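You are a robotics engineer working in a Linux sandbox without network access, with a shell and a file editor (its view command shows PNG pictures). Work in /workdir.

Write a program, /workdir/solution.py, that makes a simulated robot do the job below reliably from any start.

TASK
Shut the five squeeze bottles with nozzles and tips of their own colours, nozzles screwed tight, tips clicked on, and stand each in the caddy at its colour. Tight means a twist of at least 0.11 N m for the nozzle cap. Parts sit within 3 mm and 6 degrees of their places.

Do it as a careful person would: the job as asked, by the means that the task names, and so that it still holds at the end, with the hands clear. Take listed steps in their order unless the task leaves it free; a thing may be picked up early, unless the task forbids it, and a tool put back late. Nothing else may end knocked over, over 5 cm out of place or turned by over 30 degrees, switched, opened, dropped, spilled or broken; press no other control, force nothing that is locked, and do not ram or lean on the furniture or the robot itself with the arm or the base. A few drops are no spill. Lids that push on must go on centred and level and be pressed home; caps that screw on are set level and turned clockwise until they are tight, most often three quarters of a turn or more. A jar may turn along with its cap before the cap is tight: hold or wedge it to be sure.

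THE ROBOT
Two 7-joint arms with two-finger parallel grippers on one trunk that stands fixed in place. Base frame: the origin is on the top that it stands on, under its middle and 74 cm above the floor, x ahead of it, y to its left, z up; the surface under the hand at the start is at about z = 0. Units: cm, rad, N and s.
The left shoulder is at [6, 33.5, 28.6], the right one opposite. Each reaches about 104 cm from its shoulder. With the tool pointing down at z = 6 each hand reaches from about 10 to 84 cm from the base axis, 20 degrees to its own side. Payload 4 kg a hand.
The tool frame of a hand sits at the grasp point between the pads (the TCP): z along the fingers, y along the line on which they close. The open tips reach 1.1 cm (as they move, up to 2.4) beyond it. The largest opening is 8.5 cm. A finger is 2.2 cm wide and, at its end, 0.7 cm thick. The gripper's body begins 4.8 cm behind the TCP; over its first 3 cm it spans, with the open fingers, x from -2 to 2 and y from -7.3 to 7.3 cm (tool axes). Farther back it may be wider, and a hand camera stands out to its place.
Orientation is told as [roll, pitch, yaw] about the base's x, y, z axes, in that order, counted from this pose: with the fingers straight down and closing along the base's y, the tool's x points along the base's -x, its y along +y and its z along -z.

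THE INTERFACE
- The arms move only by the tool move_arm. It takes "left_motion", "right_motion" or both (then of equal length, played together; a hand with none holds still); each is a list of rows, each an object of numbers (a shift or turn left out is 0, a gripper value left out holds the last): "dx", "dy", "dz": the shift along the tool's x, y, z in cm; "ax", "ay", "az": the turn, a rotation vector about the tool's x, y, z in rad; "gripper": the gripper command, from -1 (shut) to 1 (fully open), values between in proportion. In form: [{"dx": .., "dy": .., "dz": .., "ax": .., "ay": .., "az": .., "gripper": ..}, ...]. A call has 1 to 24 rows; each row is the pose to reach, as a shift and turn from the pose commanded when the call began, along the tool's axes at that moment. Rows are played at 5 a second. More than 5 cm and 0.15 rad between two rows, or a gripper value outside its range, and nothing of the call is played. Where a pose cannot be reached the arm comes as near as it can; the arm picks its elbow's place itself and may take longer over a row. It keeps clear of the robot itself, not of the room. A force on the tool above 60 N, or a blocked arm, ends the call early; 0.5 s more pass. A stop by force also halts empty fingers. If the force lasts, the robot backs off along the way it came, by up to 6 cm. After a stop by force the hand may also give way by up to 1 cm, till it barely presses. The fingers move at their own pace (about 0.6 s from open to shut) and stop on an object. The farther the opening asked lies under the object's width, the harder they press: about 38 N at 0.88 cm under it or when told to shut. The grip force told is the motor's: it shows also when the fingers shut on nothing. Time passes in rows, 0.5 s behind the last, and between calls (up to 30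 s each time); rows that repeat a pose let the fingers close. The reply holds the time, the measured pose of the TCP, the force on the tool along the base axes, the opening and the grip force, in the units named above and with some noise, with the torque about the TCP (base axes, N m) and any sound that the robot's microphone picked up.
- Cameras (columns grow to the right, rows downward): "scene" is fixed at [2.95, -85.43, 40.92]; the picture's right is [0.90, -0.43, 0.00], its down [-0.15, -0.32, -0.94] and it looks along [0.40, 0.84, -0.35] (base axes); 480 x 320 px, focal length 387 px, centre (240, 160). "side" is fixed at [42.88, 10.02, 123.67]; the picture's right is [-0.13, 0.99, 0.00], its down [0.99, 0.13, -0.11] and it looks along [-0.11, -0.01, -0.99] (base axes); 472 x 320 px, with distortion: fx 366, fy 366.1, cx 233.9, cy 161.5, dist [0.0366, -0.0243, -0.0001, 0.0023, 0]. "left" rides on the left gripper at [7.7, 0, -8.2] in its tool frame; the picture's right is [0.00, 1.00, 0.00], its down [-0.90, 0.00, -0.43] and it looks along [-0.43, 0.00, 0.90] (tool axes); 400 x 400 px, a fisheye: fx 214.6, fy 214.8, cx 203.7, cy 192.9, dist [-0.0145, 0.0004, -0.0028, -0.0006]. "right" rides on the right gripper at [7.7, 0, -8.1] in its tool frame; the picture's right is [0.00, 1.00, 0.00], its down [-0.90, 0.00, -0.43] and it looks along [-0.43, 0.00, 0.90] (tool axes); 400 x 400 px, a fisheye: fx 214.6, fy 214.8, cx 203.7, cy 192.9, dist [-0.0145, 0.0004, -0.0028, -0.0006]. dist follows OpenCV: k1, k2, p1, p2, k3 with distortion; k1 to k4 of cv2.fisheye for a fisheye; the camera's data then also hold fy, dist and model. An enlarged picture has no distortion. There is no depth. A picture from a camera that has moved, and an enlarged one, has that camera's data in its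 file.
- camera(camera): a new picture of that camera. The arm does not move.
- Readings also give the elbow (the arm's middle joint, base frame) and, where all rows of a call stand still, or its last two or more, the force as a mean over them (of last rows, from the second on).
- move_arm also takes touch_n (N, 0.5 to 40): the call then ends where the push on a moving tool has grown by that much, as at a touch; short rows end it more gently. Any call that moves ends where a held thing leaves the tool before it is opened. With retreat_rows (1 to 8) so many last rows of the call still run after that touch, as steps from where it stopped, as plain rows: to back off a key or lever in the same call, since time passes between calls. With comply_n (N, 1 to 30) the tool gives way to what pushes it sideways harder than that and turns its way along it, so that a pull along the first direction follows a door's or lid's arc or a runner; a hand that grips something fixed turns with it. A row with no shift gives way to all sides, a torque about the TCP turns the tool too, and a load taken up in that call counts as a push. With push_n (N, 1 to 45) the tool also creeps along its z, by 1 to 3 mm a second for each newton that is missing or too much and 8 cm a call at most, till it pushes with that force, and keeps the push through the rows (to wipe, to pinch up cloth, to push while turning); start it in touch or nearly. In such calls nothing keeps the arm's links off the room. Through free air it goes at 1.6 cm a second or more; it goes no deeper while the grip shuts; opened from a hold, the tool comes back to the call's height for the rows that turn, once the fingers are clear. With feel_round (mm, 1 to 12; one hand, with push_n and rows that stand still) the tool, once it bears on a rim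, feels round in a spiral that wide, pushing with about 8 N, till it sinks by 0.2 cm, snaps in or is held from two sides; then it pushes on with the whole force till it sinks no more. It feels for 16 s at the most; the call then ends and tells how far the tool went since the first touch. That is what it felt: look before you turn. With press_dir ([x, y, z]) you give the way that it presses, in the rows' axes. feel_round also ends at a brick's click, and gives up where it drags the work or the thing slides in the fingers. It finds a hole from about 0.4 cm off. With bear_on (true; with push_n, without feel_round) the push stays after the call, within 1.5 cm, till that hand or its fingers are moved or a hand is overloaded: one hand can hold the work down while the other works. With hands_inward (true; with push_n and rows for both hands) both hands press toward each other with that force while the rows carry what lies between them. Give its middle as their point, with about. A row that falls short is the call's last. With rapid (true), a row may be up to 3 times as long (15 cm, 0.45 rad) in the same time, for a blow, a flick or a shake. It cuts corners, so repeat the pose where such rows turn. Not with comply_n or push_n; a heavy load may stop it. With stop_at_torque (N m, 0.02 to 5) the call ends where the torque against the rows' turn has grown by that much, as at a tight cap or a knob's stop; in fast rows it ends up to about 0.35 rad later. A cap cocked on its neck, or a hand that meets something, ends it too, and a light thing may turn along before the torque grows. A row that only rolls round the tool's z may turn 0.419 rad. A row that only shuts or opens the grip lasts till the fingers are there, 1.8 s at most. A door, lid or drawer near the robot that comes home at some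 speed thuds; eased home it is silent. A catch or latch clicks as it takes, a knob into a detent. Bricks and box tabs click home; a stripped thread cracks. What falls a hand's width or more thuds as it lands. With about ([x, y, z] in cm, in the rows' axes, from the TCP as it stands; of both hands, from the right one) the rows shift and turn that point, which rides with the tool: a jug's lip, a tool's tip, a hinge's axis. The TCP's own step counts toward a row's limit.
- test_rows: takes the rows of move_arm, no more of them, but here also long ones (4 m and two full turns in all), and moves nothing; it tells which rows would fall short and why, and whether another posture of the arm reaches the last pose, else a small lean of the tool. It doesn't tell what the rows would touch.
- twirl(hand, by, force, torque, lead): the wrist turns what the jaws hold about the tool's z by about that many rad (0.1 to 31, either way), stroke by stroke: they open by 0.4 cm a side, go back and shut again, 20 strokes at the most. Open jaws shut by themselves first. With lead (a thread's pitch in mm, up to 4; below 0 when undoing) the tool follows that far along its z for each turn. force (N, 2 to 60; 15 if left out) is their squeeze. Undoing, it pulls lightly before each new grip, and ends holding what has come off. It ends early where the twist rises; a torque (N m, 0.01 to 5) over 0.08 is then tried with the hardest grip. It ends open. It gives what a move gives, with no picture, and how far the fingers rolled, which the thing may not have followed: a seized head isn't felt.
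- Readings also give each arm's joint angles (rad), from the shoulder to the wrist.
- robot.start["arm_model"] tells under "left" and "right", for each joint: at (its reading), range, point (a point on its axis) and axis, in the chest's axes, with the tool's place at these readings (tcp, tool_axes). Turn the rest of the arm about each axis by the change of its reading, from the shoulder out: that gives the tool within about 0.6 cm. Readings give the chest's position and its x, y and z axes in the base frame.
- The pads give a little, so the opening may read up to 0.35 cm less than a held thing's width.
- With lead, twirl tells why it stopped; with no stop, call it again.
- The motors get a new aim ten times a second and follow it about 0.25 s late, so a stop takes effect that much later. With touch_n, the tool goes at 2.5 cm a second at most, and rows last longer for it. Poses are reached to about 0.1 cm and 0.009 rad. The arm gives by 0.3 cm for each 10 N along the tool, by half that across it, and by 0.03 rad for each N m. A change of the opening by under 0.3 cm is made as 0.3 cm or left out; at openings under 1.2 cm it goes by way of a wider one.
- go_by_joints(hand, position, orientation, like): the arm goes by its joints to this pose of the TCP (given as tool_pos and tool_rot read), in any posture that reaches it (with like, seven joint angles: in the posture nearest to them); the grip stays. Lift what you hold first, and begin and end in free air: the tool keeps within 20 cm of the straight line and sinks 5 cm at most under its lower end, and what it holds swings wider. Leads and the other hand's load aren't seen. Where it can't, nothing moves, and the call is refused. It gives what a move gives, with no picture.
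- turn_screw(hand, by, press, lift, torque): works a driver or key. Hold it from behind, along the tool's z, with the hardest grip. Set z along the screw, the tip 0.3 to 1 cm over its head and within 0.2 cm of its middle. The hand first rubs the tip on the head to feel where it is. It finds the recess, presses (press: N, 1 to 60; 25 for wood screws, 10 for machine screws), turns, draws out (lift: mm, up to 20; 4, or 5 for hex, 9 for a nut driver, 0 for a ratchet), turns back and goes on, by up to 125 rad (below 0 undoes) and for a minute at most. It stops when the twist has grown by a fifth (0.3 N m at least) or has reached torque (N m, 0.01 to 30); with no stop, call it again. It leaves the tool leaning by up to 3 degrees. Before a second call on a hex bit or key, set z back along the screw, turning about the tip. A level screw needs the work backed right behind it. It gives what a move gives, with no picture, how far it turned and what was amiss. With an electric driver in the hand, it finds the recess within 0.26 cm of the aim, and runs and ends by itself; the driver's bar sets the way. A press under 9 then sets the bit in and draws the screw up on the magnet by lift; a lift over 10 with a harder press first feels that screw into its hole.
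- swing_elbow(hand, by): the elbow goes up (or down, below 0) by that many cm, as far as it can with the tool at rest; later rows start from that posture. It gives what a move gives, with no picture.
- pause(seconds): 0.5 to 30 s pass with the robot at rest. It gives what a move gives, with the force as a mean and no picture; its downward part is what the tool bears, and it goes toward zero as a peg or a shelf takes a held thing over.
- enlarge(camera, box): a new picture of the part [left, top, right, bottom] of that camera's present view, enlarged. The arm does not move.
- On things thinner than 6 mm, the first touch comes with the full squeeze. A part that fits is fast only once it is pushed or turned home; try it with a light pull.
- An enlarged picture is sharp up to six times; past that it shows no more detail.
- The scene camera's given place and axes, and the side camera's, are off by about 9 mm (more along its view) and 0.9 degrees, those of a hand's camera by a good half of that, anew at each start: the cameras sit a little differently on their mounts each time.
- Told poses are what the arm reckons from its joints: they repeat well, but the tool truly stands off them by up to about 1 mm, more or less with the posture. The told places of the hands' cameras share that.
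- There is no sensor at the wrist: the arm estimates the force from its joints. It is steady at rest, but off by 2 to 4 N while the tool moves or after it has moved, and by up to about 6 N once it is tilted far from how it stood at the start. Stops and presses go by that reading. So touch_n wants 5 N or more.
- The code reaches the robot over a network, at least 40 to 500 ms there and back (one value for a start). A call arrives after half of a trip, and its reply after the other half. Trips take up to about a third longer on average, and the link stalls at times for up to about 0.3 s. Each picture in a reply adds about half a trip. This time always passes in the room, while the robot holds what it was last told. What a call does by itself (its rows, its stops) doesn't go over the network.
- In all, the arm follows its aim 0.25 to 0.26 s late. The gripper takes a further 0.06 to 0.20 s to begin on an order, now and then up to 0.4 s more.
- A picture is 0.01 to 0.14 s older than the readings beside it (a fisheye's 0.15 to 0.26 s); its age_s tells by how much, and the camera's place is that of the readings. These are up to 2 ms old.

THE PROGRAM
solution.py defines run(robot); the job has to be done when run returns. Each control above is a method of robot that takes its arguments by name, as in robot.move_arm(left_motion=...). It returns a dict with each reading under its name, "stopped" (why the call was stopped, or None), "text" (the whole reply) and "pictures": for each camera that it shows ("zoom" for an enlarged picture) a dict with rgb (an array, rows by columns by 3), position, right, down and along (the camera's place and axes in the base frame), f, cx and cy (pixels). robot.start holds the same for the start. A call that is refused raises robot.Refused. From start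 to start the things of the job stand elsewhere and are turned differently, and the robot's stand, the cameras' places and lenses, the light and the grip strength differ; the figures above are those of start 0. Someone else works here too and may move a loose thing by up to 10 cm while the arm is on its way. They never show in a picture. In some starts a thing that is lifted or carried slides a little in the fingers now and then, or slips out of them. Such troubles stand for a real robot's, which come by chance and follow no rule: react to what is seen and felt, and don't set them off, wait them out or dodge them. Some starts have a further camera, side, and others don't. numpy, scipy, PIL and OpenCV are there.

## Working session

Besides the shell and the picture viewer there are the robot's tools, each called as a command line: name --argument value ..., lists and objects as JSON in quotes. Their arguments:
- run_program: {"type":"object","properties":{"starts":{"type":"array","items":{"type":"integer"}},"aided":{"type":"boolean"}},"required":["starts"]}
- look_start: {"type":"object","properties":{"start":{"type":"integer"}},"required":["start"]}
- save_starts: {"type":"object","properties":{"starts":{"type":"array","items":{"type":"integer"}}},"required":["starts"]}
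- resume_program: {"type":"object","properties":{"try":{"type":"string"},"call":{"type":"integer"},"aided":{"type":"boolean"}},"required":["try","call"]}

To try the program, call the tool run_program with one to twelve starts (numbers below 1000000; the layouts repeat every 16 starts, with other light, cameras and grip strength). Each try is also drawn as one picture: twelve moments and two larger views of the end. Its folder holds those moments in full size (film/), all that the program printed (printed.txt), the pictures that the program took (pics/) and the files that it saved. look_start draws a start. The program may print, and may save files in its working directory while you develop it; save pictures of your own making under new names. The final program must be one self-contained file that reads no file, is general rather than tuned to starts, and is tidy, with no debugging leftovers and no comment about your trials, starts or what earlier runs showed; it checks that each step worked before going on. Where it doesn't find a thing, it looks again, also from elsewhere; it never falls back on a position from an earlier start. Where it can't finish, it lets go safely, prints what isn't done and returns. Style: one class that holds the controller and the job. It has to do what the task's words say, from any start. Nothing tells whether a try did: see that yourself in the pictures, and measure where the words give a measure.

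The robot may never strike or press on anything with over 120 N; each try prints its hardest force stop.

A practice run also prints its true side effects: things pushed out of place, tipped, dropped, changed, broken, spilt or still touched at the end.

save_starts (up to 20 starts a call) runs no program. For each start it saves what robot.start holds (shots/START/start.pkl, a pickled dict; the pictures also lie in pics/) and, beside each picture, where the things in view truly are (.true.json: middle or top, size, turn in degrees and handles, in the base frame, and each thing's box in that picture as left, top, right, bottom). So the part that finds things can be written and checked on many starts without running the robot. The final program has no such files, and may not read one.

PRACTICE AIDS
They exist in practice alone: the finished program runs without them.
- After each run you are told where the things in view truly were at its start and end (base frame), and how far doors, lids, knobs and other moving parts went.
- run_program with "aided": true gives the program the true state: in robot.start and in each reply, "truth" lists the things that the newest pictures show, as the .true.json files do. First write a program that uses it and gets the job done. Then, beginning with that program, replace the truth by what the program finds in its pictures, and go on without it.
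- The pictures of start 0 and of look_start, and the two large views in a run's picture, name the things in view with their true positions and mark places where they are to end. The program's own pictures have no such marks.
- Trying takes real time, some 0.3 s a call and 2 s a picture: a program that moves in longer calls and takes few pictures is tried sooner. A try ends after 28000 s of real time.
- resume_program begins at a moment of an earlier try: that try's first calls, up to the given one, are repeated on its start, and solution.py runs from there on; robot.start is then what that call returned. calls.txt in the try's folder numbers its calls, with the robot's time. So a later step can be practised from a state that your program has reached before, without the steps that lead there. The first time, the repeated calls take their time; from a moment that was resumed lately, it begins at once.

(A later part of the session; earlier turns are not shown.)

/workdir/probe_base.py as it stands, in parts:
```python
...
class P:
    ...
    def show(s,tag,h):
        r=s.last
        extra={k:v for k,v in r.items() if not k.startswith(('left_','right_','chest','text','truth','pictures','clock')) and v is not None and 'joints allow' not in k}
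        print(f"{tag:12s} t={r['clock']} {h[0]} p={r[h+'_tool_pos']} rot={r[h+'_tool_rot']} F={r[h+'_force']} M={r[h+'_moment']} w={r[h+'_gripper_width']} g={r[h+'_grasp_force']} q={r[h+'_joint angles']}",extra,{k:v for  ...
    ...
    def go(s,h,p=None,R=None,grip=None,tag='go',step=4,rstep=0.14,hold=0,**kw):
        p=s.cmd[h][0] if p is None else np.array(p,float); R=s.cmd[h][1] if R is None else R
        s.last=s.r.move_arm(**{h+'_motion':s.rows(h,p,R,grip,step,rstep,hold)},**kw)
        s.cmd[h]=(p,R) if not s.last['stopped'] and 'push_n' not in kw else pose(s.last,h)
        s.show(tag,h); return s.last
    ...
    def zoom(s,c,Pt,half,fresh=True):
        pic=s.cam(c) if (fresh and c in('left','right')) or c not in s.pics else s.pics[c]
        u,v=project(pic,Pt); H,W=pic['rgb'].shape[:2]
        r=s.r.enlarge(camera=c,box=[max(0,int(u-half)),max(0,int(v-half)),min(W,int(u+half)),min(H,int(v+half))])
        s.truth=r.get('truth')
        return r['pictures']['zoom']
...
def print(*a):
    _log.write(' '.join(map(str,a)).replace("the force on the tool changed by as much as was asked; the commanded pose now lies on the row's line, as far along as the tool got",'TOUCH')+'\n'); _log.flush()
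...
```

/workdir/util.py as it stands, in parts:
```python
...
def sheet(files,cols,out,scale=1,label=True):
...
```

View /workdir/v/a.png

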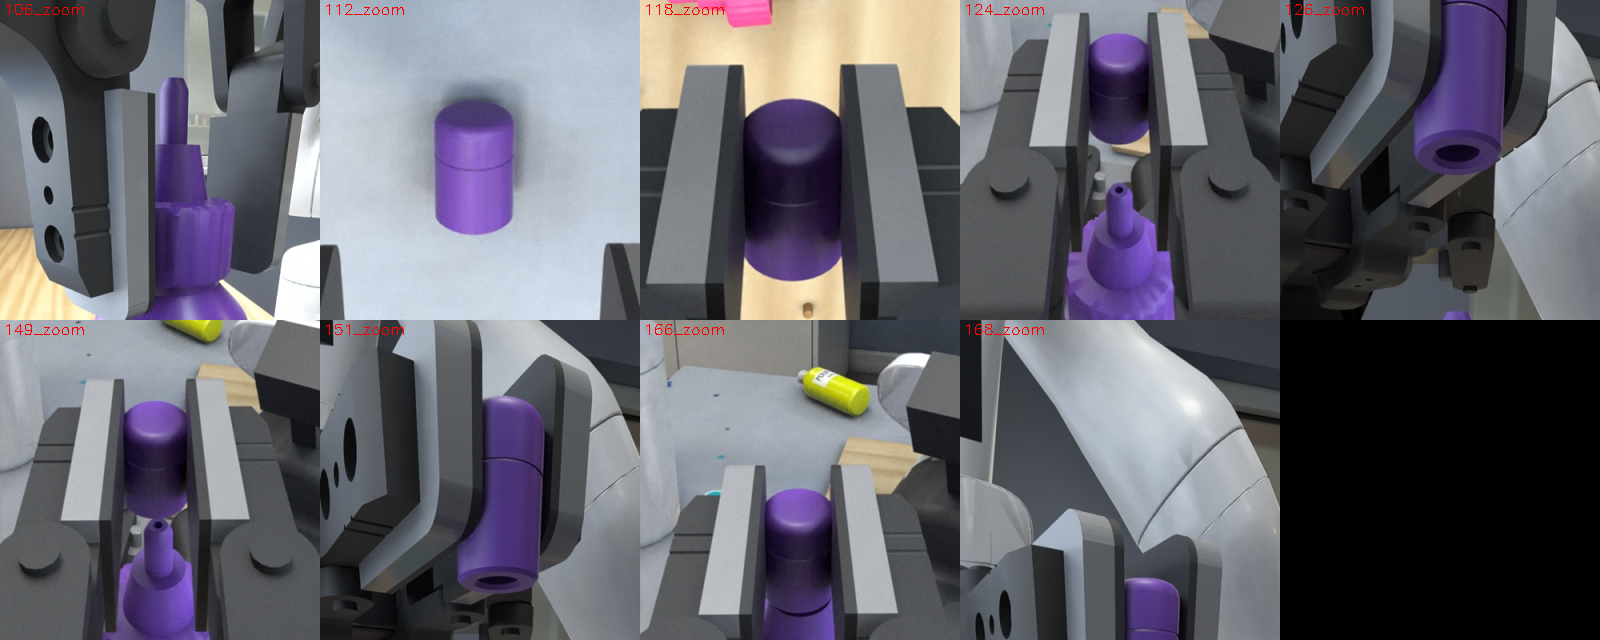

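```bash
cd /workdir; ls; ls runs; cat util.py; cat zs.py; cat last.sh; cat probe_base.py
```

```text
g1.py
k1.py
last.sh
pics
probe_base.py
runs
shots
solution.py
start0
util.py
v
zs.py
002_start4
003_start0
004_start0
005_start0
006_start0
007_start0
008_start0
009_start0
import numpy as np, cv2, json, pickle
def load(s): return pickle.load(open(f'/workdir/shots/{s}/start.pkl','rb'))
def truth(s):
    out={}
    import glob
    for f in glob.glob(f'/workdir/shots/{s}/pics/*.true.json'):
        for t in json.load(open(f))['things']:
            out[(t['name'],tuple(t['centre']))]=t
    return sorted(out.values(),key=lambda t:t['name'])
def save(name,rgb): cv2.imwrite(name,cv2.cvtColor(np.ascontiguousarray(rgb),cv2.COLOR_RGB2BGR))
def mosaic(ims,cols):
    h=max(i.shape[0] for i in ims); w=max(i.shape[1] for i in ims)
    rows=(len(ims)+cols-1)//cols
    M=np.zeros((rows*h,cols*w,3),np.uint8)
    for k,i in enumerate(ims):
        M[k//cols*h:k//cols*h+i.shape[0],k%cols*w:k%cols*w+i.shape[1]]=i
    return M
def rd(f): return cv2.cvtColor(cv2.imread(f),cv2.COLOR_BGR2RGB)
def sheet(files,cols,out,scale=1,label=True):
    ims=[]
    for f in files:
        im=rd(f)
        if scale!=1: im=cv2.resize(im,None,fx=scale,fy=scale,interpolation=cv2.INTER_CUBIC if scale>1 else cv2.INTER_AREA)
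        if label: cv2.putText(im,f.split('/')[-1][:-4],(3,14),0,0.5,(255,0,0),1)
        ims.append(im)
    save(out,mosaic(ims,cols))
import sys,glob
from util import *
d=sorted(glob.glob('/workdir/runs/*/'))[-1] if len(sys.argv)<2 or sys.argv[1]=='-' else glob.glob('/workdir/runs/'+sys.argv[1]+'*/')[0]
pat=sys.argv[2] if len(sys.argv)>2 else 'zoom'
fs=sorted(glob.glob(d+'pics/*'+pat+'.png'))
if len(sys.argv)>3:
    a,b=sys.argv[3].split(':'); fs=[f for f in fs if int(a)<=int(f.split('/')[-1].split('_')[0])<=int(b)]
sc=float(sys.argv[4]) if len(sys.argv)>4 else 0.8
sheet(fs[:30],5,'/workdir/v/a.png',sc)
#!/bin/bash
ls -d /workdir/runs/*/ | tail -1
import numpy as np, time, pickle
from scipy.spatial.transform import Rotation as Rot
R0=np.diag([-1.,1,-1])
np.set_printoptions(precision=3,suppress=True,linewidth=200)
def Rz(a): return Rot.from_rotvec([0,0,a]).as_matrix()
def tool(az,tilt=0.,flip=False):
    """tool z leans by tilt from straight down toward azimuth az; camera on the side opposite to az (below) unless flip"""
    R=Rz(az)@Rot.from_rotvec([0,-tilt,0]).as_matrix()@R0
    return R@Rz(np.pi) if flip else R
def pose(r,h): return np.array(r[h+'_tool_pos']), Rot.from_euler('xyz',r[h+'_tool_rot']).as_matrix()@R0
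def project(pic,P):
    d=np.array(P)-pic['position']; c=np.array([d@pic['right'],d@pic['down'],d@pic['along']])
    if pic.get('model')!='fisheye': return pic['cx']+pic['f']*c[0]/c[2], pic['cy']+pic['f']*c[1]/c[2]
    r=np.hypot(c[0],c[1]); th=np.arctan2(r,c[2]); k=pic['dist']
    td=th*(1+k[0]*th**2+k[1]*th**4+k[2]*th**6+k[3]*th**8)
    return pic['cx']+pic['f']*td*c[0]/r, pic['cy']+pic['fy']*td*c[1]/r
class P:
    def __init__(s,robot):
        s.r=robot; s.last=robot.start; s.cmd={h:pose(s.last,h) for h in ('left','right')}; s.truth=robot.start.get('truth'); s.pics=dict(robot.start['pictures'])
    def show(s,tag,h):
        r=s.last
        extra={k:v for k,v in r.items() if not k.startswith(('left_','right_','chest','text','truth','pictures','clock')) and v is not None and 'joints allow' not in k}
        print(f"{tag:12s} t={r['clock']} {h[0]} p={r[h+'_tool_pos']} rot={r[h+'_tool_rot']} F={r[h+'_force']} M={r[h+'_moment']} w={r[h+'_gripper_width']} g={r[h+'_grasp_force']} q={r[h+'_joint angles']}",extra,{k:v for k,v in r.items() if k.startswith(h) and k[len(h)+1:] not in('tool_pos','tool_rot','force','moment','gripper_width','grasp_force','joint angles','elbow') and 'joints allow' not in k})
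    def rows(s,h,p,R,grip=None,step=4,rstep=0.14,hold=0):
        p0,Ra=s.cmd[h]
        d=Ra.T@(np.array(p)-p0); w=Rot.from_matrix(Ra.T@R).as_rotvec()
        n=int(max(1,np.ceil(np.linalg.norm(d)/step),np.ceil(np.linalg.norm(w)/rstep)))
        rows=[]
        for i in list(range(1,n+1))+[n]*hold:
            row=dict(zip(['dx','dy','dz','ax','ay','az'],map(float,np.r_[d,w]*i/n)))
            if grip is not None: row['gripper']=float(np.clip(grip/8.5*2-1,-1,1))
            rows.append(row)
        return rows
    def go(s,h,p=None,R=None,grip=None,tag='go',step=4,rstep=0.14,hold=0,**kw):
        p=s.cmd[h][0] if p is None else np.array(p,float); R=s.cmd[h][1] if R is None else R
        s.last=s.r.move_arm(**{h+'_motion':s.rows(h,p,R,grip,step,rstep,hold)},**kw)
        s.cmd[h]=(p,R) if not s.last['stopped'] and 'push_n' not in kw else pose(s.last,h)
        s.show(tag,h); return s.last
    def call(s,name,h,**kw):
        s.last=getattr(s.r,name)(**kw); s.cmd[h]=pose(s.last,h); s.show(name,h); return s.last
    def joints(s,h,p,R,like=None):
        kw={} if like is None else {'like':list(map(float,like))}
        s.call('go_by_joints',h,hand=h,position=list(map(float,p)),orientation=list(map(float,Rot.from_matrix(R@R0).as_euler('xyz'))),**kw)
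        s.cmd[h]=(np.array(p,float),R)
    def cam(s,c):
        r=s.r.camera(camera=c); s.pics[c]=r['pictures'][c]; s.truth=r.get('truth'); return s.pics[c]
    def zoom(s,c,Pt,half,fresh=True):
        pic=s.cam(c) if (fresh and c in('left','right')) or c not in s.pics else s.pics[c]
        u,v=project(pic,Pt); H,W=pic['rgb'].shape[:2]
        r=s.r.enlarge(camera=c,box=[max(0,int(u-half)),max(0,int(v-half)),min(W,int(u+half)),min(H,int(v+half))])
        s.truth=r.get('truth')
        return r['pictures']['zoom']
    def near(s,name,p):
        c=[t for t in s.truth if t['name']==name]
        t=min(c,key=lambda t:np.linalg.norm(np.array(t['centre'])-p)); print('   truth',name,t['centre'],t['yaw'],t['tilt'],t['foot_top_z']); return t
def dirv(deg): return np.array([np.cos(np.radians(deg)),np.sin(np.radians(deg)),0])
Z=np.array([0,0,1.])
_log=open('log.txt','w')
def print(*a):
    _log.write(' '.join(map(str,a)).replace("the force on the tool changed by as much as was asked; the commanded pose now lies on the row's line, as far along as the tool got",'TOUCH')+'\n'); _log.flush()
def _show(s,tag,h):
    r=s.last
    extra={k:v for k,v in r.items() if not k.startswith(('left_','right_','chest','text','truth','pictures','clock','stopped in')) and v is not None and 'joints allow' not in k}
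    print(f"{tag} t={r['clock']} {h[0]} p={r[h+'_tool_pos']} rot={r[h+'_tool_rot']} F={r[h+'_force']} M={r[h+'_moment']} w={r[h+'_gripper_width']} g={r[h+'_grasp_force']}",extra or '')
P.show=_show
def _tr(s,S):
    c=[t for t in s.last['truth'] if np.hypot(*(np.array(t['centre'])-S)[:2])<3]
    print('    ',*[(t['name'][:3],t['centre'],t['yaw'],t['tilt']) for t in c])
P.tr=_tr
def ik(h,p,R,psi=0.,sh=1,wr=1):
    sg=np.array([-1,1,1,1,1,1,1] if h=='left' else [1,1,-1,1,-1,1,-1])
    S=np.array([6,33.2 if h=='left' else -33.2,28.58]); L1,L2,L3=42.08,31.44,30.95
    W=p-L3*R[:,2]; d=np.linalg.norm(W-S); w=(W-S)/d
    g=np.arccos((L1**2+d*d-L2**2)/(2*L1*d)); up=Z-w[2]*w; up/=np.linalg.norm(up)
    zu=np.cos(g)*w+np.sin(g)*(np.cos(psi)*up+np.sin(psi)*np.cross(w,up))
    f=(W-S-L1*zu)/L2; a4=np.arccos(f@zu); xu=f-(f@zu)*zu; xu/=np.linalg.norm(xu)
    U=np.c_[xu,np.cross(zu,xu),zu]
    def zyz(M,b): return [np.arctan2(b*M[1,2],b*M[0,2]),b*np.arccos(M[2,2]),np.arctan2(b*M[2,1],-b*M[2,0])]
    F=U@Rot.from_rotvec([0,a4,0]).as_matrix()
    return np.array(zyz(U,sh)+[a4]+zyz(F.T@R@np.diag([-1,-1,1]),wr))*sg
def _q(s,h): print('    q',s.last[h+'_joint angles'],s.last[h+'_elbow'])
P.q=_q
```

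```bash
cd /workdir; cat solution.py | sed -n 85,200p; cat runs/009_start0/calls.txt | tail -40; cat k1.py | head -80; python3 -c "
from util import *
sheet(['start0/pics/000_scene.png','start0/pics/000_side.png','start0/pics/000_left.png','start0/pics/000_right.png'],2,'v/a.png',1.5)"
```

```text
    M=np.array([33,-4,18.3]); top=M+13.7*Z
    s.go('right',s.cmd['right'][0]+10*Z)
    s.go('right',[45,-28,35],grip=3)
    u=dirv(5); c=np.array([56.0,-24.0,0.65]); O=c-0.95*u
    R=tool(np.radians(185))
    g=O+1.5*u+(2.4+0.15-0.65)*Z
    q=ik('right',g+20*Z,R); print(q)
    s.joints('right',g+20*Z,R,q); s.q('right')
    s.go('right',g+5*Z,hold=1)
    s.zoom('right',c,34); s.near('tip cap',c)
    s.go('right',g,step=1,hold=2)
    s.go('right',grip=0,hold=1); s.tr(c)
    p,Rm=pose(s.last,'right'); Ot=Rm.T@(O-p); ut=Rm.T@u; print('in hand',Ot,ut)
    s.go('right',g+25*Z)
    s.zoom('right',pose(s.last,'right')[0]-1.5*Z,34); s.near('tip cap',g+22*Z)
    s.go('right',[42,-24,38])
    Rp=tool(np.radians(105),np.pi/2,flip=True)
    p=top+3*Z-Rp@Ot-Rp[:,2]*8
    q=ik('right',p,Rp); print(q)
    s.joints('right',p,Rp,q); s.q('right')
    s.go('right',top+2*Z-Rp@Ot,hold=2,step=2)
    s.zoom('right',top+1*Z,50); s.zoom('left',top+1*Z,50); s.tr(M)
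    for off in (0.45,0.35,0.25,-0.45,-0.35,-0.25):
        d=Rp[:,2]*off
        s.go('right',top+0.4*Z-Rp@Ot+d,hold=2); s.tr(M)
        s.go('right',top-0.6*Z-Rp@Ot+d,step=0.1,touch_n=6,tag=f'off {off}'); s.tr(M)
        s.go('right',top+0.4*Z-Rp@Ot+d)
    s.go('right',top+0.4*Z-Rp@Ot,hold=2); s.tr(M)
    s.zoom('right',top+1*Z,50); s.zoom('left',top+1*Z,50)
    for k in range(12):
        s.go('right',top-(0.5+0.12*k)*Z-Rp@Ot,hold=1,tag='press'); s.tr(M)
    s.zoom('right',top+1*Z,50); s.zoom('left',top+1*Z,50)
95 269.5 s enlarge
96 271.1 s move_arm
97 273.7 s move_arm
98 274.7 s move_arm
99 276.0 s move_arm
100 278.9 s move_arm
101 279.8 s move_arm
102 281.9 s move_arm
103 284.6 s move_arm
104 285.6 s move_arm
105 286.9 s move_arm
106 289.7 s move_arm
107 290.6 s move_arm
108 292.0 s move_arm
109 294.7 s move_arm
110 295.6 s move_arm
111 297.0 s move_arm
112 299.7 s move_arm
113 300.7 s move_arm
114 302.0 s move_arm
115 302.3 s camera
116 302.6 s enlarge
117 303.0 s camera
118 303.4 s enlarge
119 304.6 s move_arm
120 305.8 s move_arm
121 306.9 s move_arm
122 308.1 s move_arm
123 309.2 s move_arm
124 310.4 s move_arm
125 311.5 s move_arm
126 312.6 s move_arm
127 313.8 s move_arm
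128 314.9 s move_arm
129 316.1 s move_arm
130 317.2 s move_arm
131 317.5 s camera
132 317.8 s enlarge
133 318.2 s camera
134 318.6 s enlarge
from util import *
from scipy.spatial.transform import Rotation as Rot
np.set_printoptions(precision=3,suppress=True,linewidth=200)
for s in (0,4,9):
  st=load(s)
  for h in ('left','right'):
    m=st['arm_model'][h]
    pts=np.array(m['point'])+st['chest position']; ax=np.array(m['axis']); tcp=np.array(m['tcp'])+st['chest position']; T=np.array(m['tool_axes'])
    for i in range(7):
        R=Rot.from_rotvec(-ax[i]/np.linalg.norm(ax[i])*m['at'][i]).as_matrix()
        pts[i+1:]=(pts[i+1:]-pts[i])@R.T+pts[i]; ax[i+1:]=ax[i+1:]@R.T; tcp=R@(tcp-pts[i])+pts[i]; T=T@R.T
    print(s,h); print(np.c_[pts,ax]) if s==0 else print(pts[[1,3,5]].ravel()); print(tcp,T.ravel())
```

View /workdir/v/a.png

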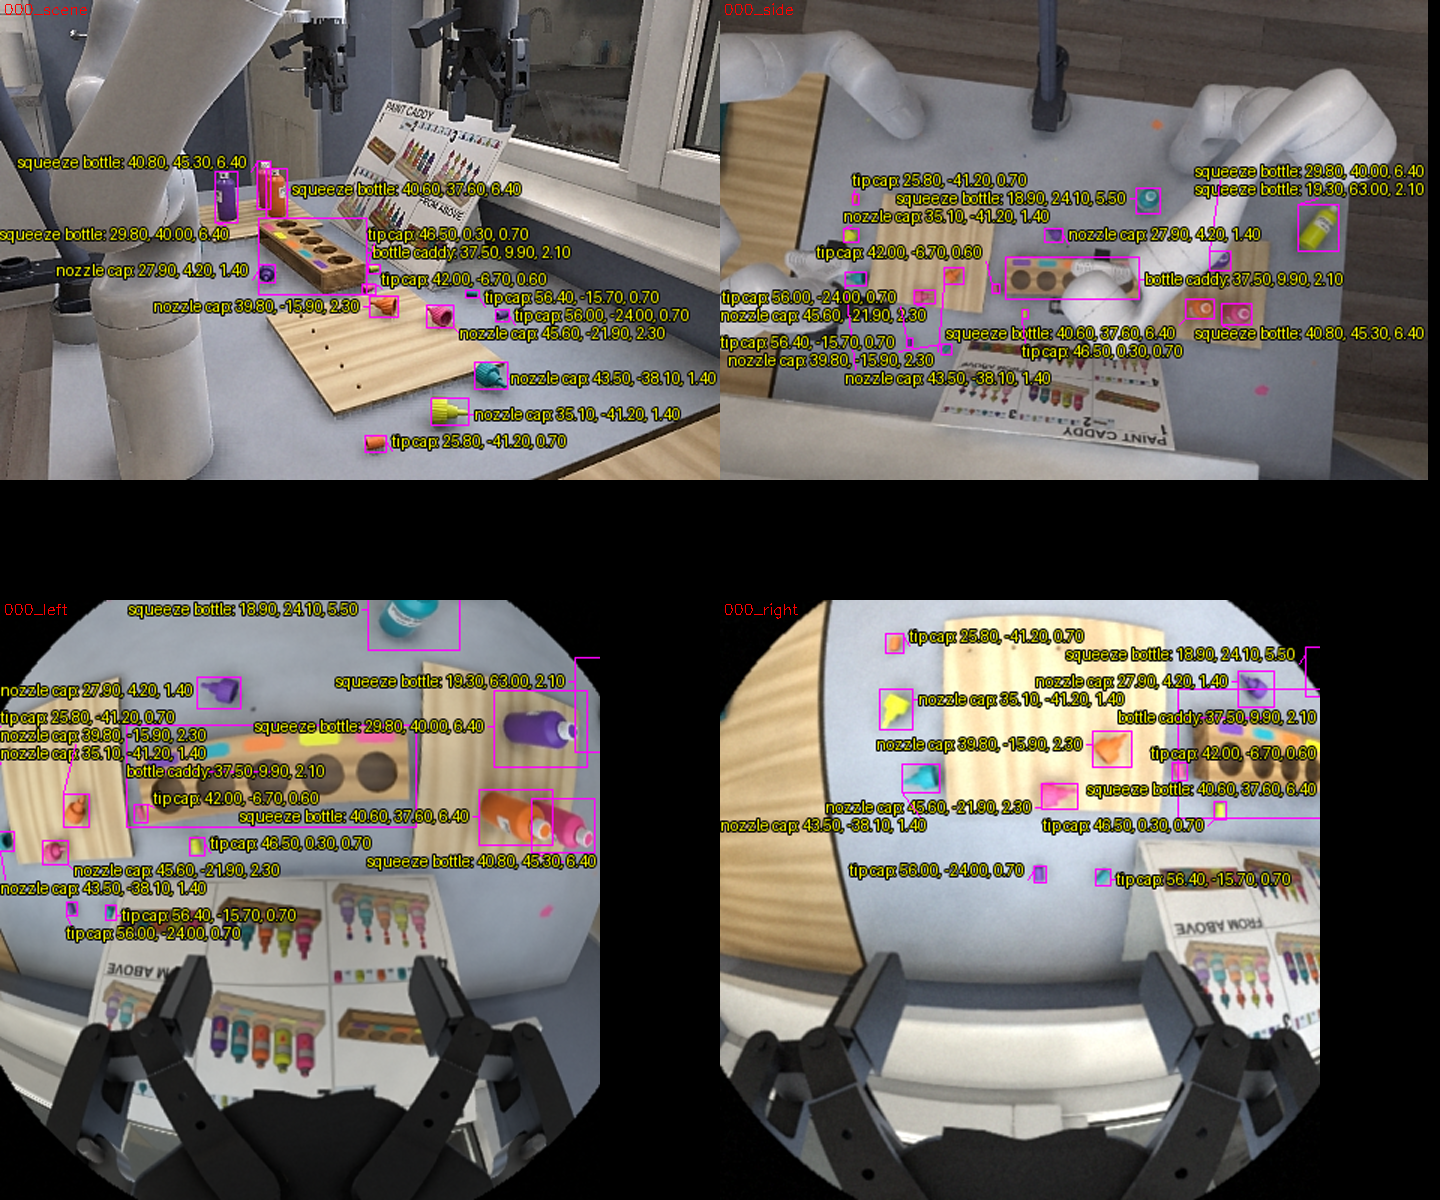

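```bash
cd /workdir; tail -30 runs/009_start0/log.txt | cut -c1-250; cat probe_base.py > solution.py; cat >> solution.py <<'E'
def run(robot):
    s=P(robot); M=np.array([33,-4,18.3])
    s.show('start','right'); s.show('start','left')
    p0=s.cmd['right'][0].copy()
    for k in range(14):
        r=s.go('right',p0-(0.15*k)*Z,hold=1,tag='press'); s.tr(M); print('      ',r['left_force'],r['left_tool_pos'],r['text'][-200:] if 'ound' in r['text'] or 'lick' in r['text'] else '')
    s.zoom('right',M+13.7*Z,50); s.zoom('left',M+13.7*Z,50)
    print(r['text'])
E
```

```text
     ('squ', [33.0, -3.9, 23.5], 153.0, 0) ('noz', [33.0, -3.9, 29.7], -152.0, 0) ('tip', [33.0, -4.3, 33.5], -75.0, 0)
off -0.25 t=299.7 r p=[33.51, -6.14, 33.1] rot=[-2.825, 1.568, 2.148] F=[1.0, 1.2, 2.1] M=[0.03, 0.09, 0.02] w=1.28 g=37.3 
     ('squ', [33.0, -3.9, 23.4], 153.0, 0) ('noz', [33.0, -3.9, 29.6], -152.0, 0) ('tip', [33.0, -4.3, 32.5], -75.0, 0)
go t=300.7 r p=[33.5, -6.14, 34.02] rot=[-2.226, 1.571, 2.751] F=[-0.3, 0.4, 0.1] M=[0.01, -0.02, -0.3] w=1.28 g=37.6 
go t=302.0 r p=[33.49, -5.89, 34.02] rot=[-2.501, 1.571, 2.473] F=[0.1, -0.1, -1.0] M=[0.18, 0.0, -0.16] w=1.28 g=37.6 
     ('squ', [33.0, -3.9, 23.5], 153.0, 0) ('noz', [33.0, -3.9, 29.7], -152.0, 0) ('tip', [33.0, -4.0, 33.5], -75.0, 0)
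press t=304.6 r p=[33.51, -5.89, 33.19] rot=[-2.548, 1.571, 2.428] F=[0.2, 0.9, 1.6] M=[-0.15, -0.05, 0.02] w=1.28 g=37.5 
     ('squ', [33.0, -3.9, 23.5], 153.0, 0) ('noz', [33.0, -3.9, 29.7], -152.0, 0) ('tip', [33.0, -4.0, 32.6], -75.0, 0)
press t=305.8 r p=[33.49, -5.89, 33.04] rot=[-2.492, 1.571, 2.482] F=[0.4, 0.5, 1.2] M=[-0.12, -0.06, 0.03] w=1.28 g=37.8 
     ('squ', [33.0, -3.9, 23.5], 153.0, 0) ('noz', [33.0, -3.9, 29.7], -152.0, 0) ('tip', [33.0, -4.0, 32.5], -75.0, 0)
press t=306.9 r p=[33.5, -5.89, 32.94] rot=[-2.597, 1.569, 2.377] F=[1.5, 0.2, 2.4] M=[-0.25, -0.08, 0.14] w=1.28 g=38.1 
     ('squ', [33.0, -3.9, 23.5], 153.0, 0) ('noz', [33.0, -3.9, 29.6], -152.0, 0) ('tip', [33.0, -4.0, 32.4], -75.0, 0)
press t=308.1 r p=[33.51, -5.84, 32.79] rot=[-2.527, 1.571, 2.449] F=[1.3, 1.2, 1.6] M=[-0.16, -0.05, 0.18] w=1.28 g=38.1 
     ('squ', [33.0, -3.9, 23.5], 153.0, 0) ('noz', [33.0, -3.9, 29.7], -152.0, 0) ('tip', [33.0, -4.0, 32.2], -75.0, 0)
press t=309.2 r p=[33.51, -5.86, 32.69] rot=[-2.501, 1.571, 2.473] F=[0.9, 0.9, 0.4] M=[-0.01, -0.01, 0.1] w=1.28 g=37.8 
     ('squ', [33.0, -3.9, 23.5], 153.0, 0) ('noz', [33.0, -3.9, 29.7], -152.0, 0) ('tip', [33.0, -4.0, 32.1], -75.0, 0)
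press t=310.4 r p=[33.52, -5.87, 32.54] rot=[-2.525, 1.571, 2.449] F=[0.3, 0.7, 0.3] M=[0.01, 0.0, 0.05] w=1.28 g=38.3 
     ('squ', [33.0, -3.9, 23.5], 153.0, 0) ('noz', [33.0, -3.9, 29.7], -152.0, 0) ('tip', [33.0, -4.0, 32.0], -75.0, 0)
press t=311.5 r p=[33.5, -5.85, 32.43] rot=[-2.52, 1.571, 2.454] F=[1.3, -0.1, 0.4] M=[0.01, -0.02, 0.18] w=1.28 g=37.4 
     ('squ', [33.0, -3.9, 23.5], 153.0, 0) ('noz', [33.0, -3.9, 29.7], -152.0, 0) ('tip', [33.0, -4.0, 31.9], -75.0, 0)
press t=312.6 r p=[33.51, -5.86, 32.33] rot=[-2.519, 1.571, 2.457] F=[0.8, -0.1, 1.2] M=[-0.07, -0.04, 0.05] w=1.28 g=38.0 
     ('squ', [33.0, -3.9, 23.5], 153.0, 0) ('noz', [33.0, -3.9, 29.7], -152.0, 0) ('tip', [33.0, -4.0, 31.8], -75.0, 0)
press t=313.8 r p=[33.5, -5.82, 32.17] rot=[-2.531, 1.571, 2.444] F=[0.7, 0.1, 0.3] M=[0.0, -0.01, 0.01] w=1.28 g=37.5 
     ('squ', [33.0, -3.9, 23.5], 153.0, 0) ('noz', [33.0, -3.9, 29.7], -152.0, 0) ('tip', [33.0, -4.0, 31.6], -75.0, 0)
press t=314.9 r p=[33.5, -5.84, 32.1] rot=[-2.698, 1.571, 2.276] F=[0.2, 0.5, 1.3] M=[-0.03, -0.01, -0.06] w=1.28 g=37.8 
     ('squ', [33.0, -3.9, 23.5], 153.0, 0) ('noz', [33.0, -3.9, 29.6], -152.0, 0) ('tip', [33.0, -4.0, 31.5], -75.0, 0)
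press t=316.1 r p=[33.51, -5.8, 32.03] rot=[-2.952, 1.567, 2.023] F=[-0.2, 0.1, 3.8] M=[0.01, -0.04, -0.15] w=1.28 g=37.6 
     ('squ', [33.0, -3.9, 23.4], 153.0, 0) ('noz', [33.0, -3.9, 29.6], -152.0, 0) ('tip', [33.0, -4.0, 31.5], -75.0, 0)
press t=317.2 r p=[33.49, -5.8, 31.99] rot=[-3.019, 1.563, 1.955] F=[0.5, 0.0, 6.1] M=[0.02, -0.06, -0.06] w=1.28 g=38.0 
     ('squ', [33.0, -3.9, 23.4], 153.0, 0) ('noz', [33.0, -3.9, 29.5], -152.0, 0) ('tip', [33.0, -3.9, 31.4], -75.0, 0)
```

resume_program --try "runs/009_start0" --call 134 --aided true

```text
start 0: the program ran to its end; ended at 337 s after 18 calls; force stops 0; side effects: sq purple is still touched; sq purple tip is still touched; picture: runs/010_start0/film.png
truly, at the start (base frame, cm): bottle caddy middle [37.5, 9.9, 2.1], turned -85.0 degrees; squeeze bottle middle [40.8, 45.3, 6.4], turned 97.0 degrees; squeeze bottle middle [19.3, 63.0, 2.1], turned 59.0 degrees; squeeze bottle middle [40.6, 37.6, 6.4], turned 74.0 degrees; squeeze bottle middle [18.9, 24.1, 5.5], turned 79.0 degrees; squeeze bottle middle [29.8, 40.0, 6.4], turned -105.0 degrees; nozzle cap middle [45.6, -21.9, 2.3], turned 100.0 degrees; tip cap middle [42.0, -6.7, 0.6], turned 109.0 degrees; nozzle cap middle [35.1, -41.2, 1.4], turned -33.0 degrees; tip cap middle [46.5, 0.3, 0.7], turned -171.0 degrees; nozzle cap middle [39.8, -15.9, 2.3], turned 134.0 degrees; tip cap middle [25.8, -41.2, 0.7], turned -6.0 degrees; nozzle cap middle [43.5, -38.1, 1.4], turned -82.0 degrees; tip cap middle [56.4, -15.7, 0.7], turned -36.0 degrees; nozzle cap middle [27.9, 4.2, 1.4], turned -110.0 degrees; tip cap middle [56.0, -24.0, 0.7], turned 5.0 degrees
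truly, at the end (base frame, cm): bottle caddy middle [37.5, 9.9, 2.1], turned -85.0 degrees; squeeze bottle middle [40.8, 45.3, 6.4], turned 97.0 degrees; squeeze bottle middle [19.3, 63.0, 2.1], turned 59.0 degrees; squeeze bottle middle [40.6, 37.6, 6.4], turned 74.0 degrees; squeeze bottle middle [18.9, 24.1, 5.5], turned 79.0 degrees; squeeze bottle middle [33.1, -3.8, 21.9], turned 154.0 degrees; nozzle cap middle [46.0, -21.9, 2.3], turned 10.0 degrees; tip cap middle [42.0, -6.7, 0.6], turned 109.0 degrees; nozzle cap middle [35.1, -41.2, 1.4], turned -33.0 degrees; tip cap middle [46.5, 0.3, 0.7], turned -171.0 degrees; nozzle cap middle [39.6, -16.2, 2.3], turned -137.0 degrees; tip cap middle [25.8, -41.2, 0.7], turned -6.0 degrees; nozzle cap middle [43.5, -38.1, 1.4], turned -82.0 degrees; tip cap middle [56.4, -15.7, 0.7], turned -36.0 degrees; nozzle cap middle [33.0, -4.0, 28.0], turned -152.0 degrees; tip cap middle [33.0, -4.1, 29.9], turned -75.0 degrees
```

```bash
cd /workdir; cat $(./last.sh)log.txt | cut -c1-260
```

```text
start t=319.3 r p=[33.48, -5.8, 31.94] rot=[0.469, 1.571, -0.839] F=[0.8, -0.1, 3.0] M=[-0.06, 0.04, 0.01] w=1.28 g=37.4 {'2.70 times; it has an f, cx and cy of its own': '', 'arm_model': {'left': {'at': [-0.08081, 0.39933, -0.78069, 1.56975, 0.28833, 1.29119,
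start t=319.3 l p=[33.09, -3.68, 21.45] rot=[-1.039, 1.569, 0.272] F=[0.9, 3.6, -0.1] M=[-0.04, -0.23, 0.24] w=3.92 g=37.7 {'2.70 times; it has an f, cx and cy of its own': '', 'arm_model': {'left': {'at': [-0.08081, 0.39933, -0.78069, 1.56975, 0.28833, 1.2911
press t=320.6 r p=[33.48, -5.8, 31.94] rot=[0.462, 1.571, -0.847] F=[0.8, -0.2, 3.1] M=[-0.07, 0.05, -0.02] w=1.28 g=37.4 
     ('squ', [33.0, -3.9, 23.3], 153.0, 0) ('noz', [33.0, -3.9, 29.5], -152.0, 0) ('tip', [33.0, -3.9, 31.4], -75.0, 0)
       [0.9, 3.7, -0.3] [33.09, -3.68, 21.45] 
press t=321.7 r p=[33.44, -5.87, 31.85] rot=[2.252, 1.571, 0.941] F=[0.8, 0.6, 5.0] M=[0.13, 0.09, -0.1] w=1.28 g=37.7 
     ('squ', [33.0, -3.9, 23.3], 153.0, 0) ('noz', [33.0, -4.0, 29.4], -152.0, 0) ('tip', [32.9, -4.0, 31.3], -75.0, 0)
       [1.0, 2.6, -0.6] [33.1, -3.7, 21.42] 
press t=322.8 r p=[33.46, -5.83, 31.8] rot=[2.698, 1.567, 1.388] F=[0.8, -0.1, 7.7] M=[0.16, 0.08, -0.11] w=1.28 g=38.2 
     ('squ', [33.0, -3.9, 23.2], 153.0, 0) ('noz', [33.0, -3.9, 29.4], -152.0, 0) ('tip', [32.9, -3.9, 31.2], -75.0, 0)
       [0.9, 3.6, -2.8] [33.11, -3.68, 21.37] 
press t=324.0 r p=[33.44, -5.8, 31.74] rot=[2.808, 1.564, 1.499] F=[0.6, -1.0, 9.9] M=[0.24, 0.09, -0.17] w=1.28 g=37.6 
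     ('squ', [33.0, -3.9, 23.2], 153.0, 0) ('noz', [33.0, -3.9, 29.3], -152.0, 0) ('tip', [32.9, -3.9, 31.2], -75.0, 0)
       [0.3, 3.7, -5.7] [33.09, -3.64, 21.34] 
press t=325.1 r p=[33.44, -5.79, 31.69] rot=[2.825, 1.562, 1.518] F=[-0.3, -1.2, 12.3] M=[0.31, 0.07, -0.32] w=1.28 g=38.5 
     ('squ', [33.0, -3.9, 23.1], 153.0, 0) ('noz', [33.0, -3.9, 29.3], -152.0, 0) ('tip', [32.9, -3.9, 31.2], -75.0, 0)
       [0.3, 3.5, -8.2] [33.09, -3.64, 21.29] 
press t=326.3 r p=[33.48, -5.81, 31.58] rot=[2.876, 1.56, 1.569] F=[-1.0, -1.4, 11.8] M=[0.44, 0.15, -0.29] w=1.28 g=37.9 
     ('squ', [33.1, -3.9, 23.0], 153.0, 0) ('noz', [33.0, -3.9, 29.2], -152.0, 0) ('tip', [33.0, -3.9, 31.0], -75.0, 0)
       [1.1, 4.1, -9.5] [33.13, -3.66, 21.16] 
press t=327.4 r p=[33.44, -5.82, 31.44] rot=[2.794, 1.561, 1.487] F=[0.1, -1.4, 12.6] M=[0.3, 0.11, -0.13] w=1.28 g=37.6 
     ('squ', [33.0, -3.9, 22.9], 153.0, 1) ('noz', [33.0, -3.9, 29.0], -152.0, 1) ('tip', [32.9, -3.9, 30.9], -75.0, 0)
       [0.2, 4.5, -9.2] [33.1, -3.62, 21.03] 
press t=328.5 r p=[33.47, -5.83, 31.31] rot=[2.754, 1.56, 1.447] F=[0.4, -1.8, 12.9] M=[0.25, 0.09, -0.08] w=1.28 g=37.7 
     ('squ', [33.0, -3.9, 22.7], 153.0, 1) ('noz', [33.0, -3.9, 28.9], -152.0, 1) ('tip', [32.9, -4.0, 30.8], -75.0, 0)
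       [-0.7, 4.1, -8.7] [33.11, -3.62, 20.89] 
press t=329.7 r p=[33.43, -5.88, 31.15] rot=[2.719, 1.56, 1.41] F=[0.8, -2.1, 12.8] M=[0.33, 0.11, -0.1] w=1.28 g=38.1 
     ('squ', [33.0, -3.9, 22.6], 153.0, 1) ('noz', [33.0, -4.0, 28.7], -152.0, 1) ('tip', [32.9, -4.0, 30.6], -75.0, 0)
       [-0.8, 4.4, -8.9] [33.13, -3.64, 20.73] 
press t=330.8 r p=[33.44, -5.89, 31.03] rot=[2.754, 1.56, 1.447] F=[1.7, -0.7, 12.8] M=[0.35, 0.15, 0.08] w=1.28 g=37.6 
     ('squ', [33.1, -3.9, 22.4], 153.0, 1) ('noz', [33.0, -4.0, 28.6], -152.0, 1) ('tip', [32.9, -4.0, 30.5], -75.0, 0)
       [-0.7, 4.5, -9.0] [33.12, -3.64, 20.6] 
press t=332.0 r p=[33.45, -5.92, 30.88] rot=[2.805, 1.56, 1.497] F=[1.7, -1.4, 13.7] M=[0.31, 0.09, 0.04] w=1.28 g=37.8 
     ('squ', [33.1, -3.9, 22.3], 153.0, 2) ('noz', [33.0, -4.0, 28.5], -152.0, 2) ('tip', [32.9, -4.0, 30.3], -75.0, 0)
       [-0.7, 4.3, -10.1] [33.14, -3.63, 20.47] 
press t=333.1 r p=[33.47, -5.9, 30.72] rot=[2.857, 1.561, 1.548] F=[1.2, -1.9, 13.7] M=[0.3, 0.08, 0.04] w=1.28 g=38.4 
     ('squ', [33.1, -3.8, 22.2], 153.0, 2) ('noz', [33.0, -4.0, 28.3], -152.0, 2) ('tip', [33.0, -4.0, 30.2], -75.0, 0)
       [0.3, 5.2, -10.3] [33.18, -3.59, 20.33] 
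press t=334.2 r p=[33.47, -5.91, 30.59] rot=[2.871, 1.561, 1.564] F=[1.3, -2.3, 14.7] M=[0.15, 0.05, 0.07] w=1.28 g=38.4 
     ('squ', [33.1, -3.8, 22.0], 154.0, 2) ('noz', [33.0, -4.0, 28.2], -152.0, 2) ('tip', [33.0, -4.0, 30.0], -75.0, 1)
       [1.2, 6.3, -9.8] [33.19, -3.56, 20.17] 
press t=335.4 r p=[33.48, -5.95, 30.45] rot=[2.845, 1.56, 1.538] F=[0.1, -2.7, 14.3] M=[0.22, 0.09, -0.15] w=1.28 g=37.4 
     ('squ', [33.1, -3.8, 21.9], 154.0, 2) ('noz', [33.0, -4.0, 28.0], -152.0, 2) ('tip', [33.0, -4.1, 29.9], -75.0, 1)
       [0.6, 6.0, -9.3] [33.21, -3.54, 20.03] 
clock: 335.4
left_tool_pos: [33.21, -3.54, 20.03]
left_tool_rot: [-0.204, 1.536, 1.108]
left_force: [0.6, 6.0, -9.3]
left_moment: [-0.36, -0.26, 0.13]
left_gripper_width: 3.92
left_grasp_force: 37.3
left_joint angles: [-0.047, 1.005, -0.316, 2.133, -1.426, 1.278, 3.086]
left_elbow: [41.4, 35.19, 51.31]
right_tool_pos: [33.48, -5.95, 30.45]
right_tool_rot: [2.845, 1.56, 1.538]
right_force: [0.1, -2.7, 14.3]
right_moment: [0.22, 0.09, -0.15]
right_gripper_width: 1.28
right_grasp_force: 37.4
right_joint angles: [-0.215, 0.724, -0.182, 2.162, -1.213, 1.559, 2.857]
right_elbow: [33.1, -39.51, 60.2]
right joints allow a turn about the tool's z of: [5.934, -0.175]
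chest position: [-0.01, -0.0, 28.58]
chest axes: [[1.0, 0.0, 0.0], [0.0, 1.0, 0.0], [0.0, 0.0, 1.0]]
```

```bash
cd /workdir; cat >> probe_base.py <<'E'
def _show(s,tag,h):
    r=s.last
    extra={k:v for k,v in r.items() if not k.startswith(('left_','right_','chest','text','truth','pictures','clock','stopped in','arm_model')) and v not in(None,'') and 'joints allow' not in k}
    print(f"{tag} t={r['clock']} {h[0]} p={r[h+'_tool_pos']} F={r[h+'_force']} M={r[h+'_moment']} w={r[h+'_gripper_width']} g={r[h+'_grasp_force']}",extra or '')
P.show=_show
E
cat probe_base.py > solution.py; cat >> solution.py <<'E'
def run(robot):
    s=P(robot); M=np.array([33,-4,18.3])
    for F in (10,15,20,25,30,35,40,45):
        r=s.go('right',hold=7,tag=f'push {F}',push_n=F,press_dir=[-1,0,0]); s.tr(M); print('      ',r['left_force'],r['left_tool_pos'])
        if F==10: print(r['text'][:200],r['text'][-300:])
    s.zoom('right',s.cmd['right'][0]-0.5*Z+2*s.cmd['right'][1][:,2],50); s.zoom('left',s.cmd['right'][0]-0.5*Z+2*s.cmd['right'][1][:,2],50)
E
```

```text
(no output)
```

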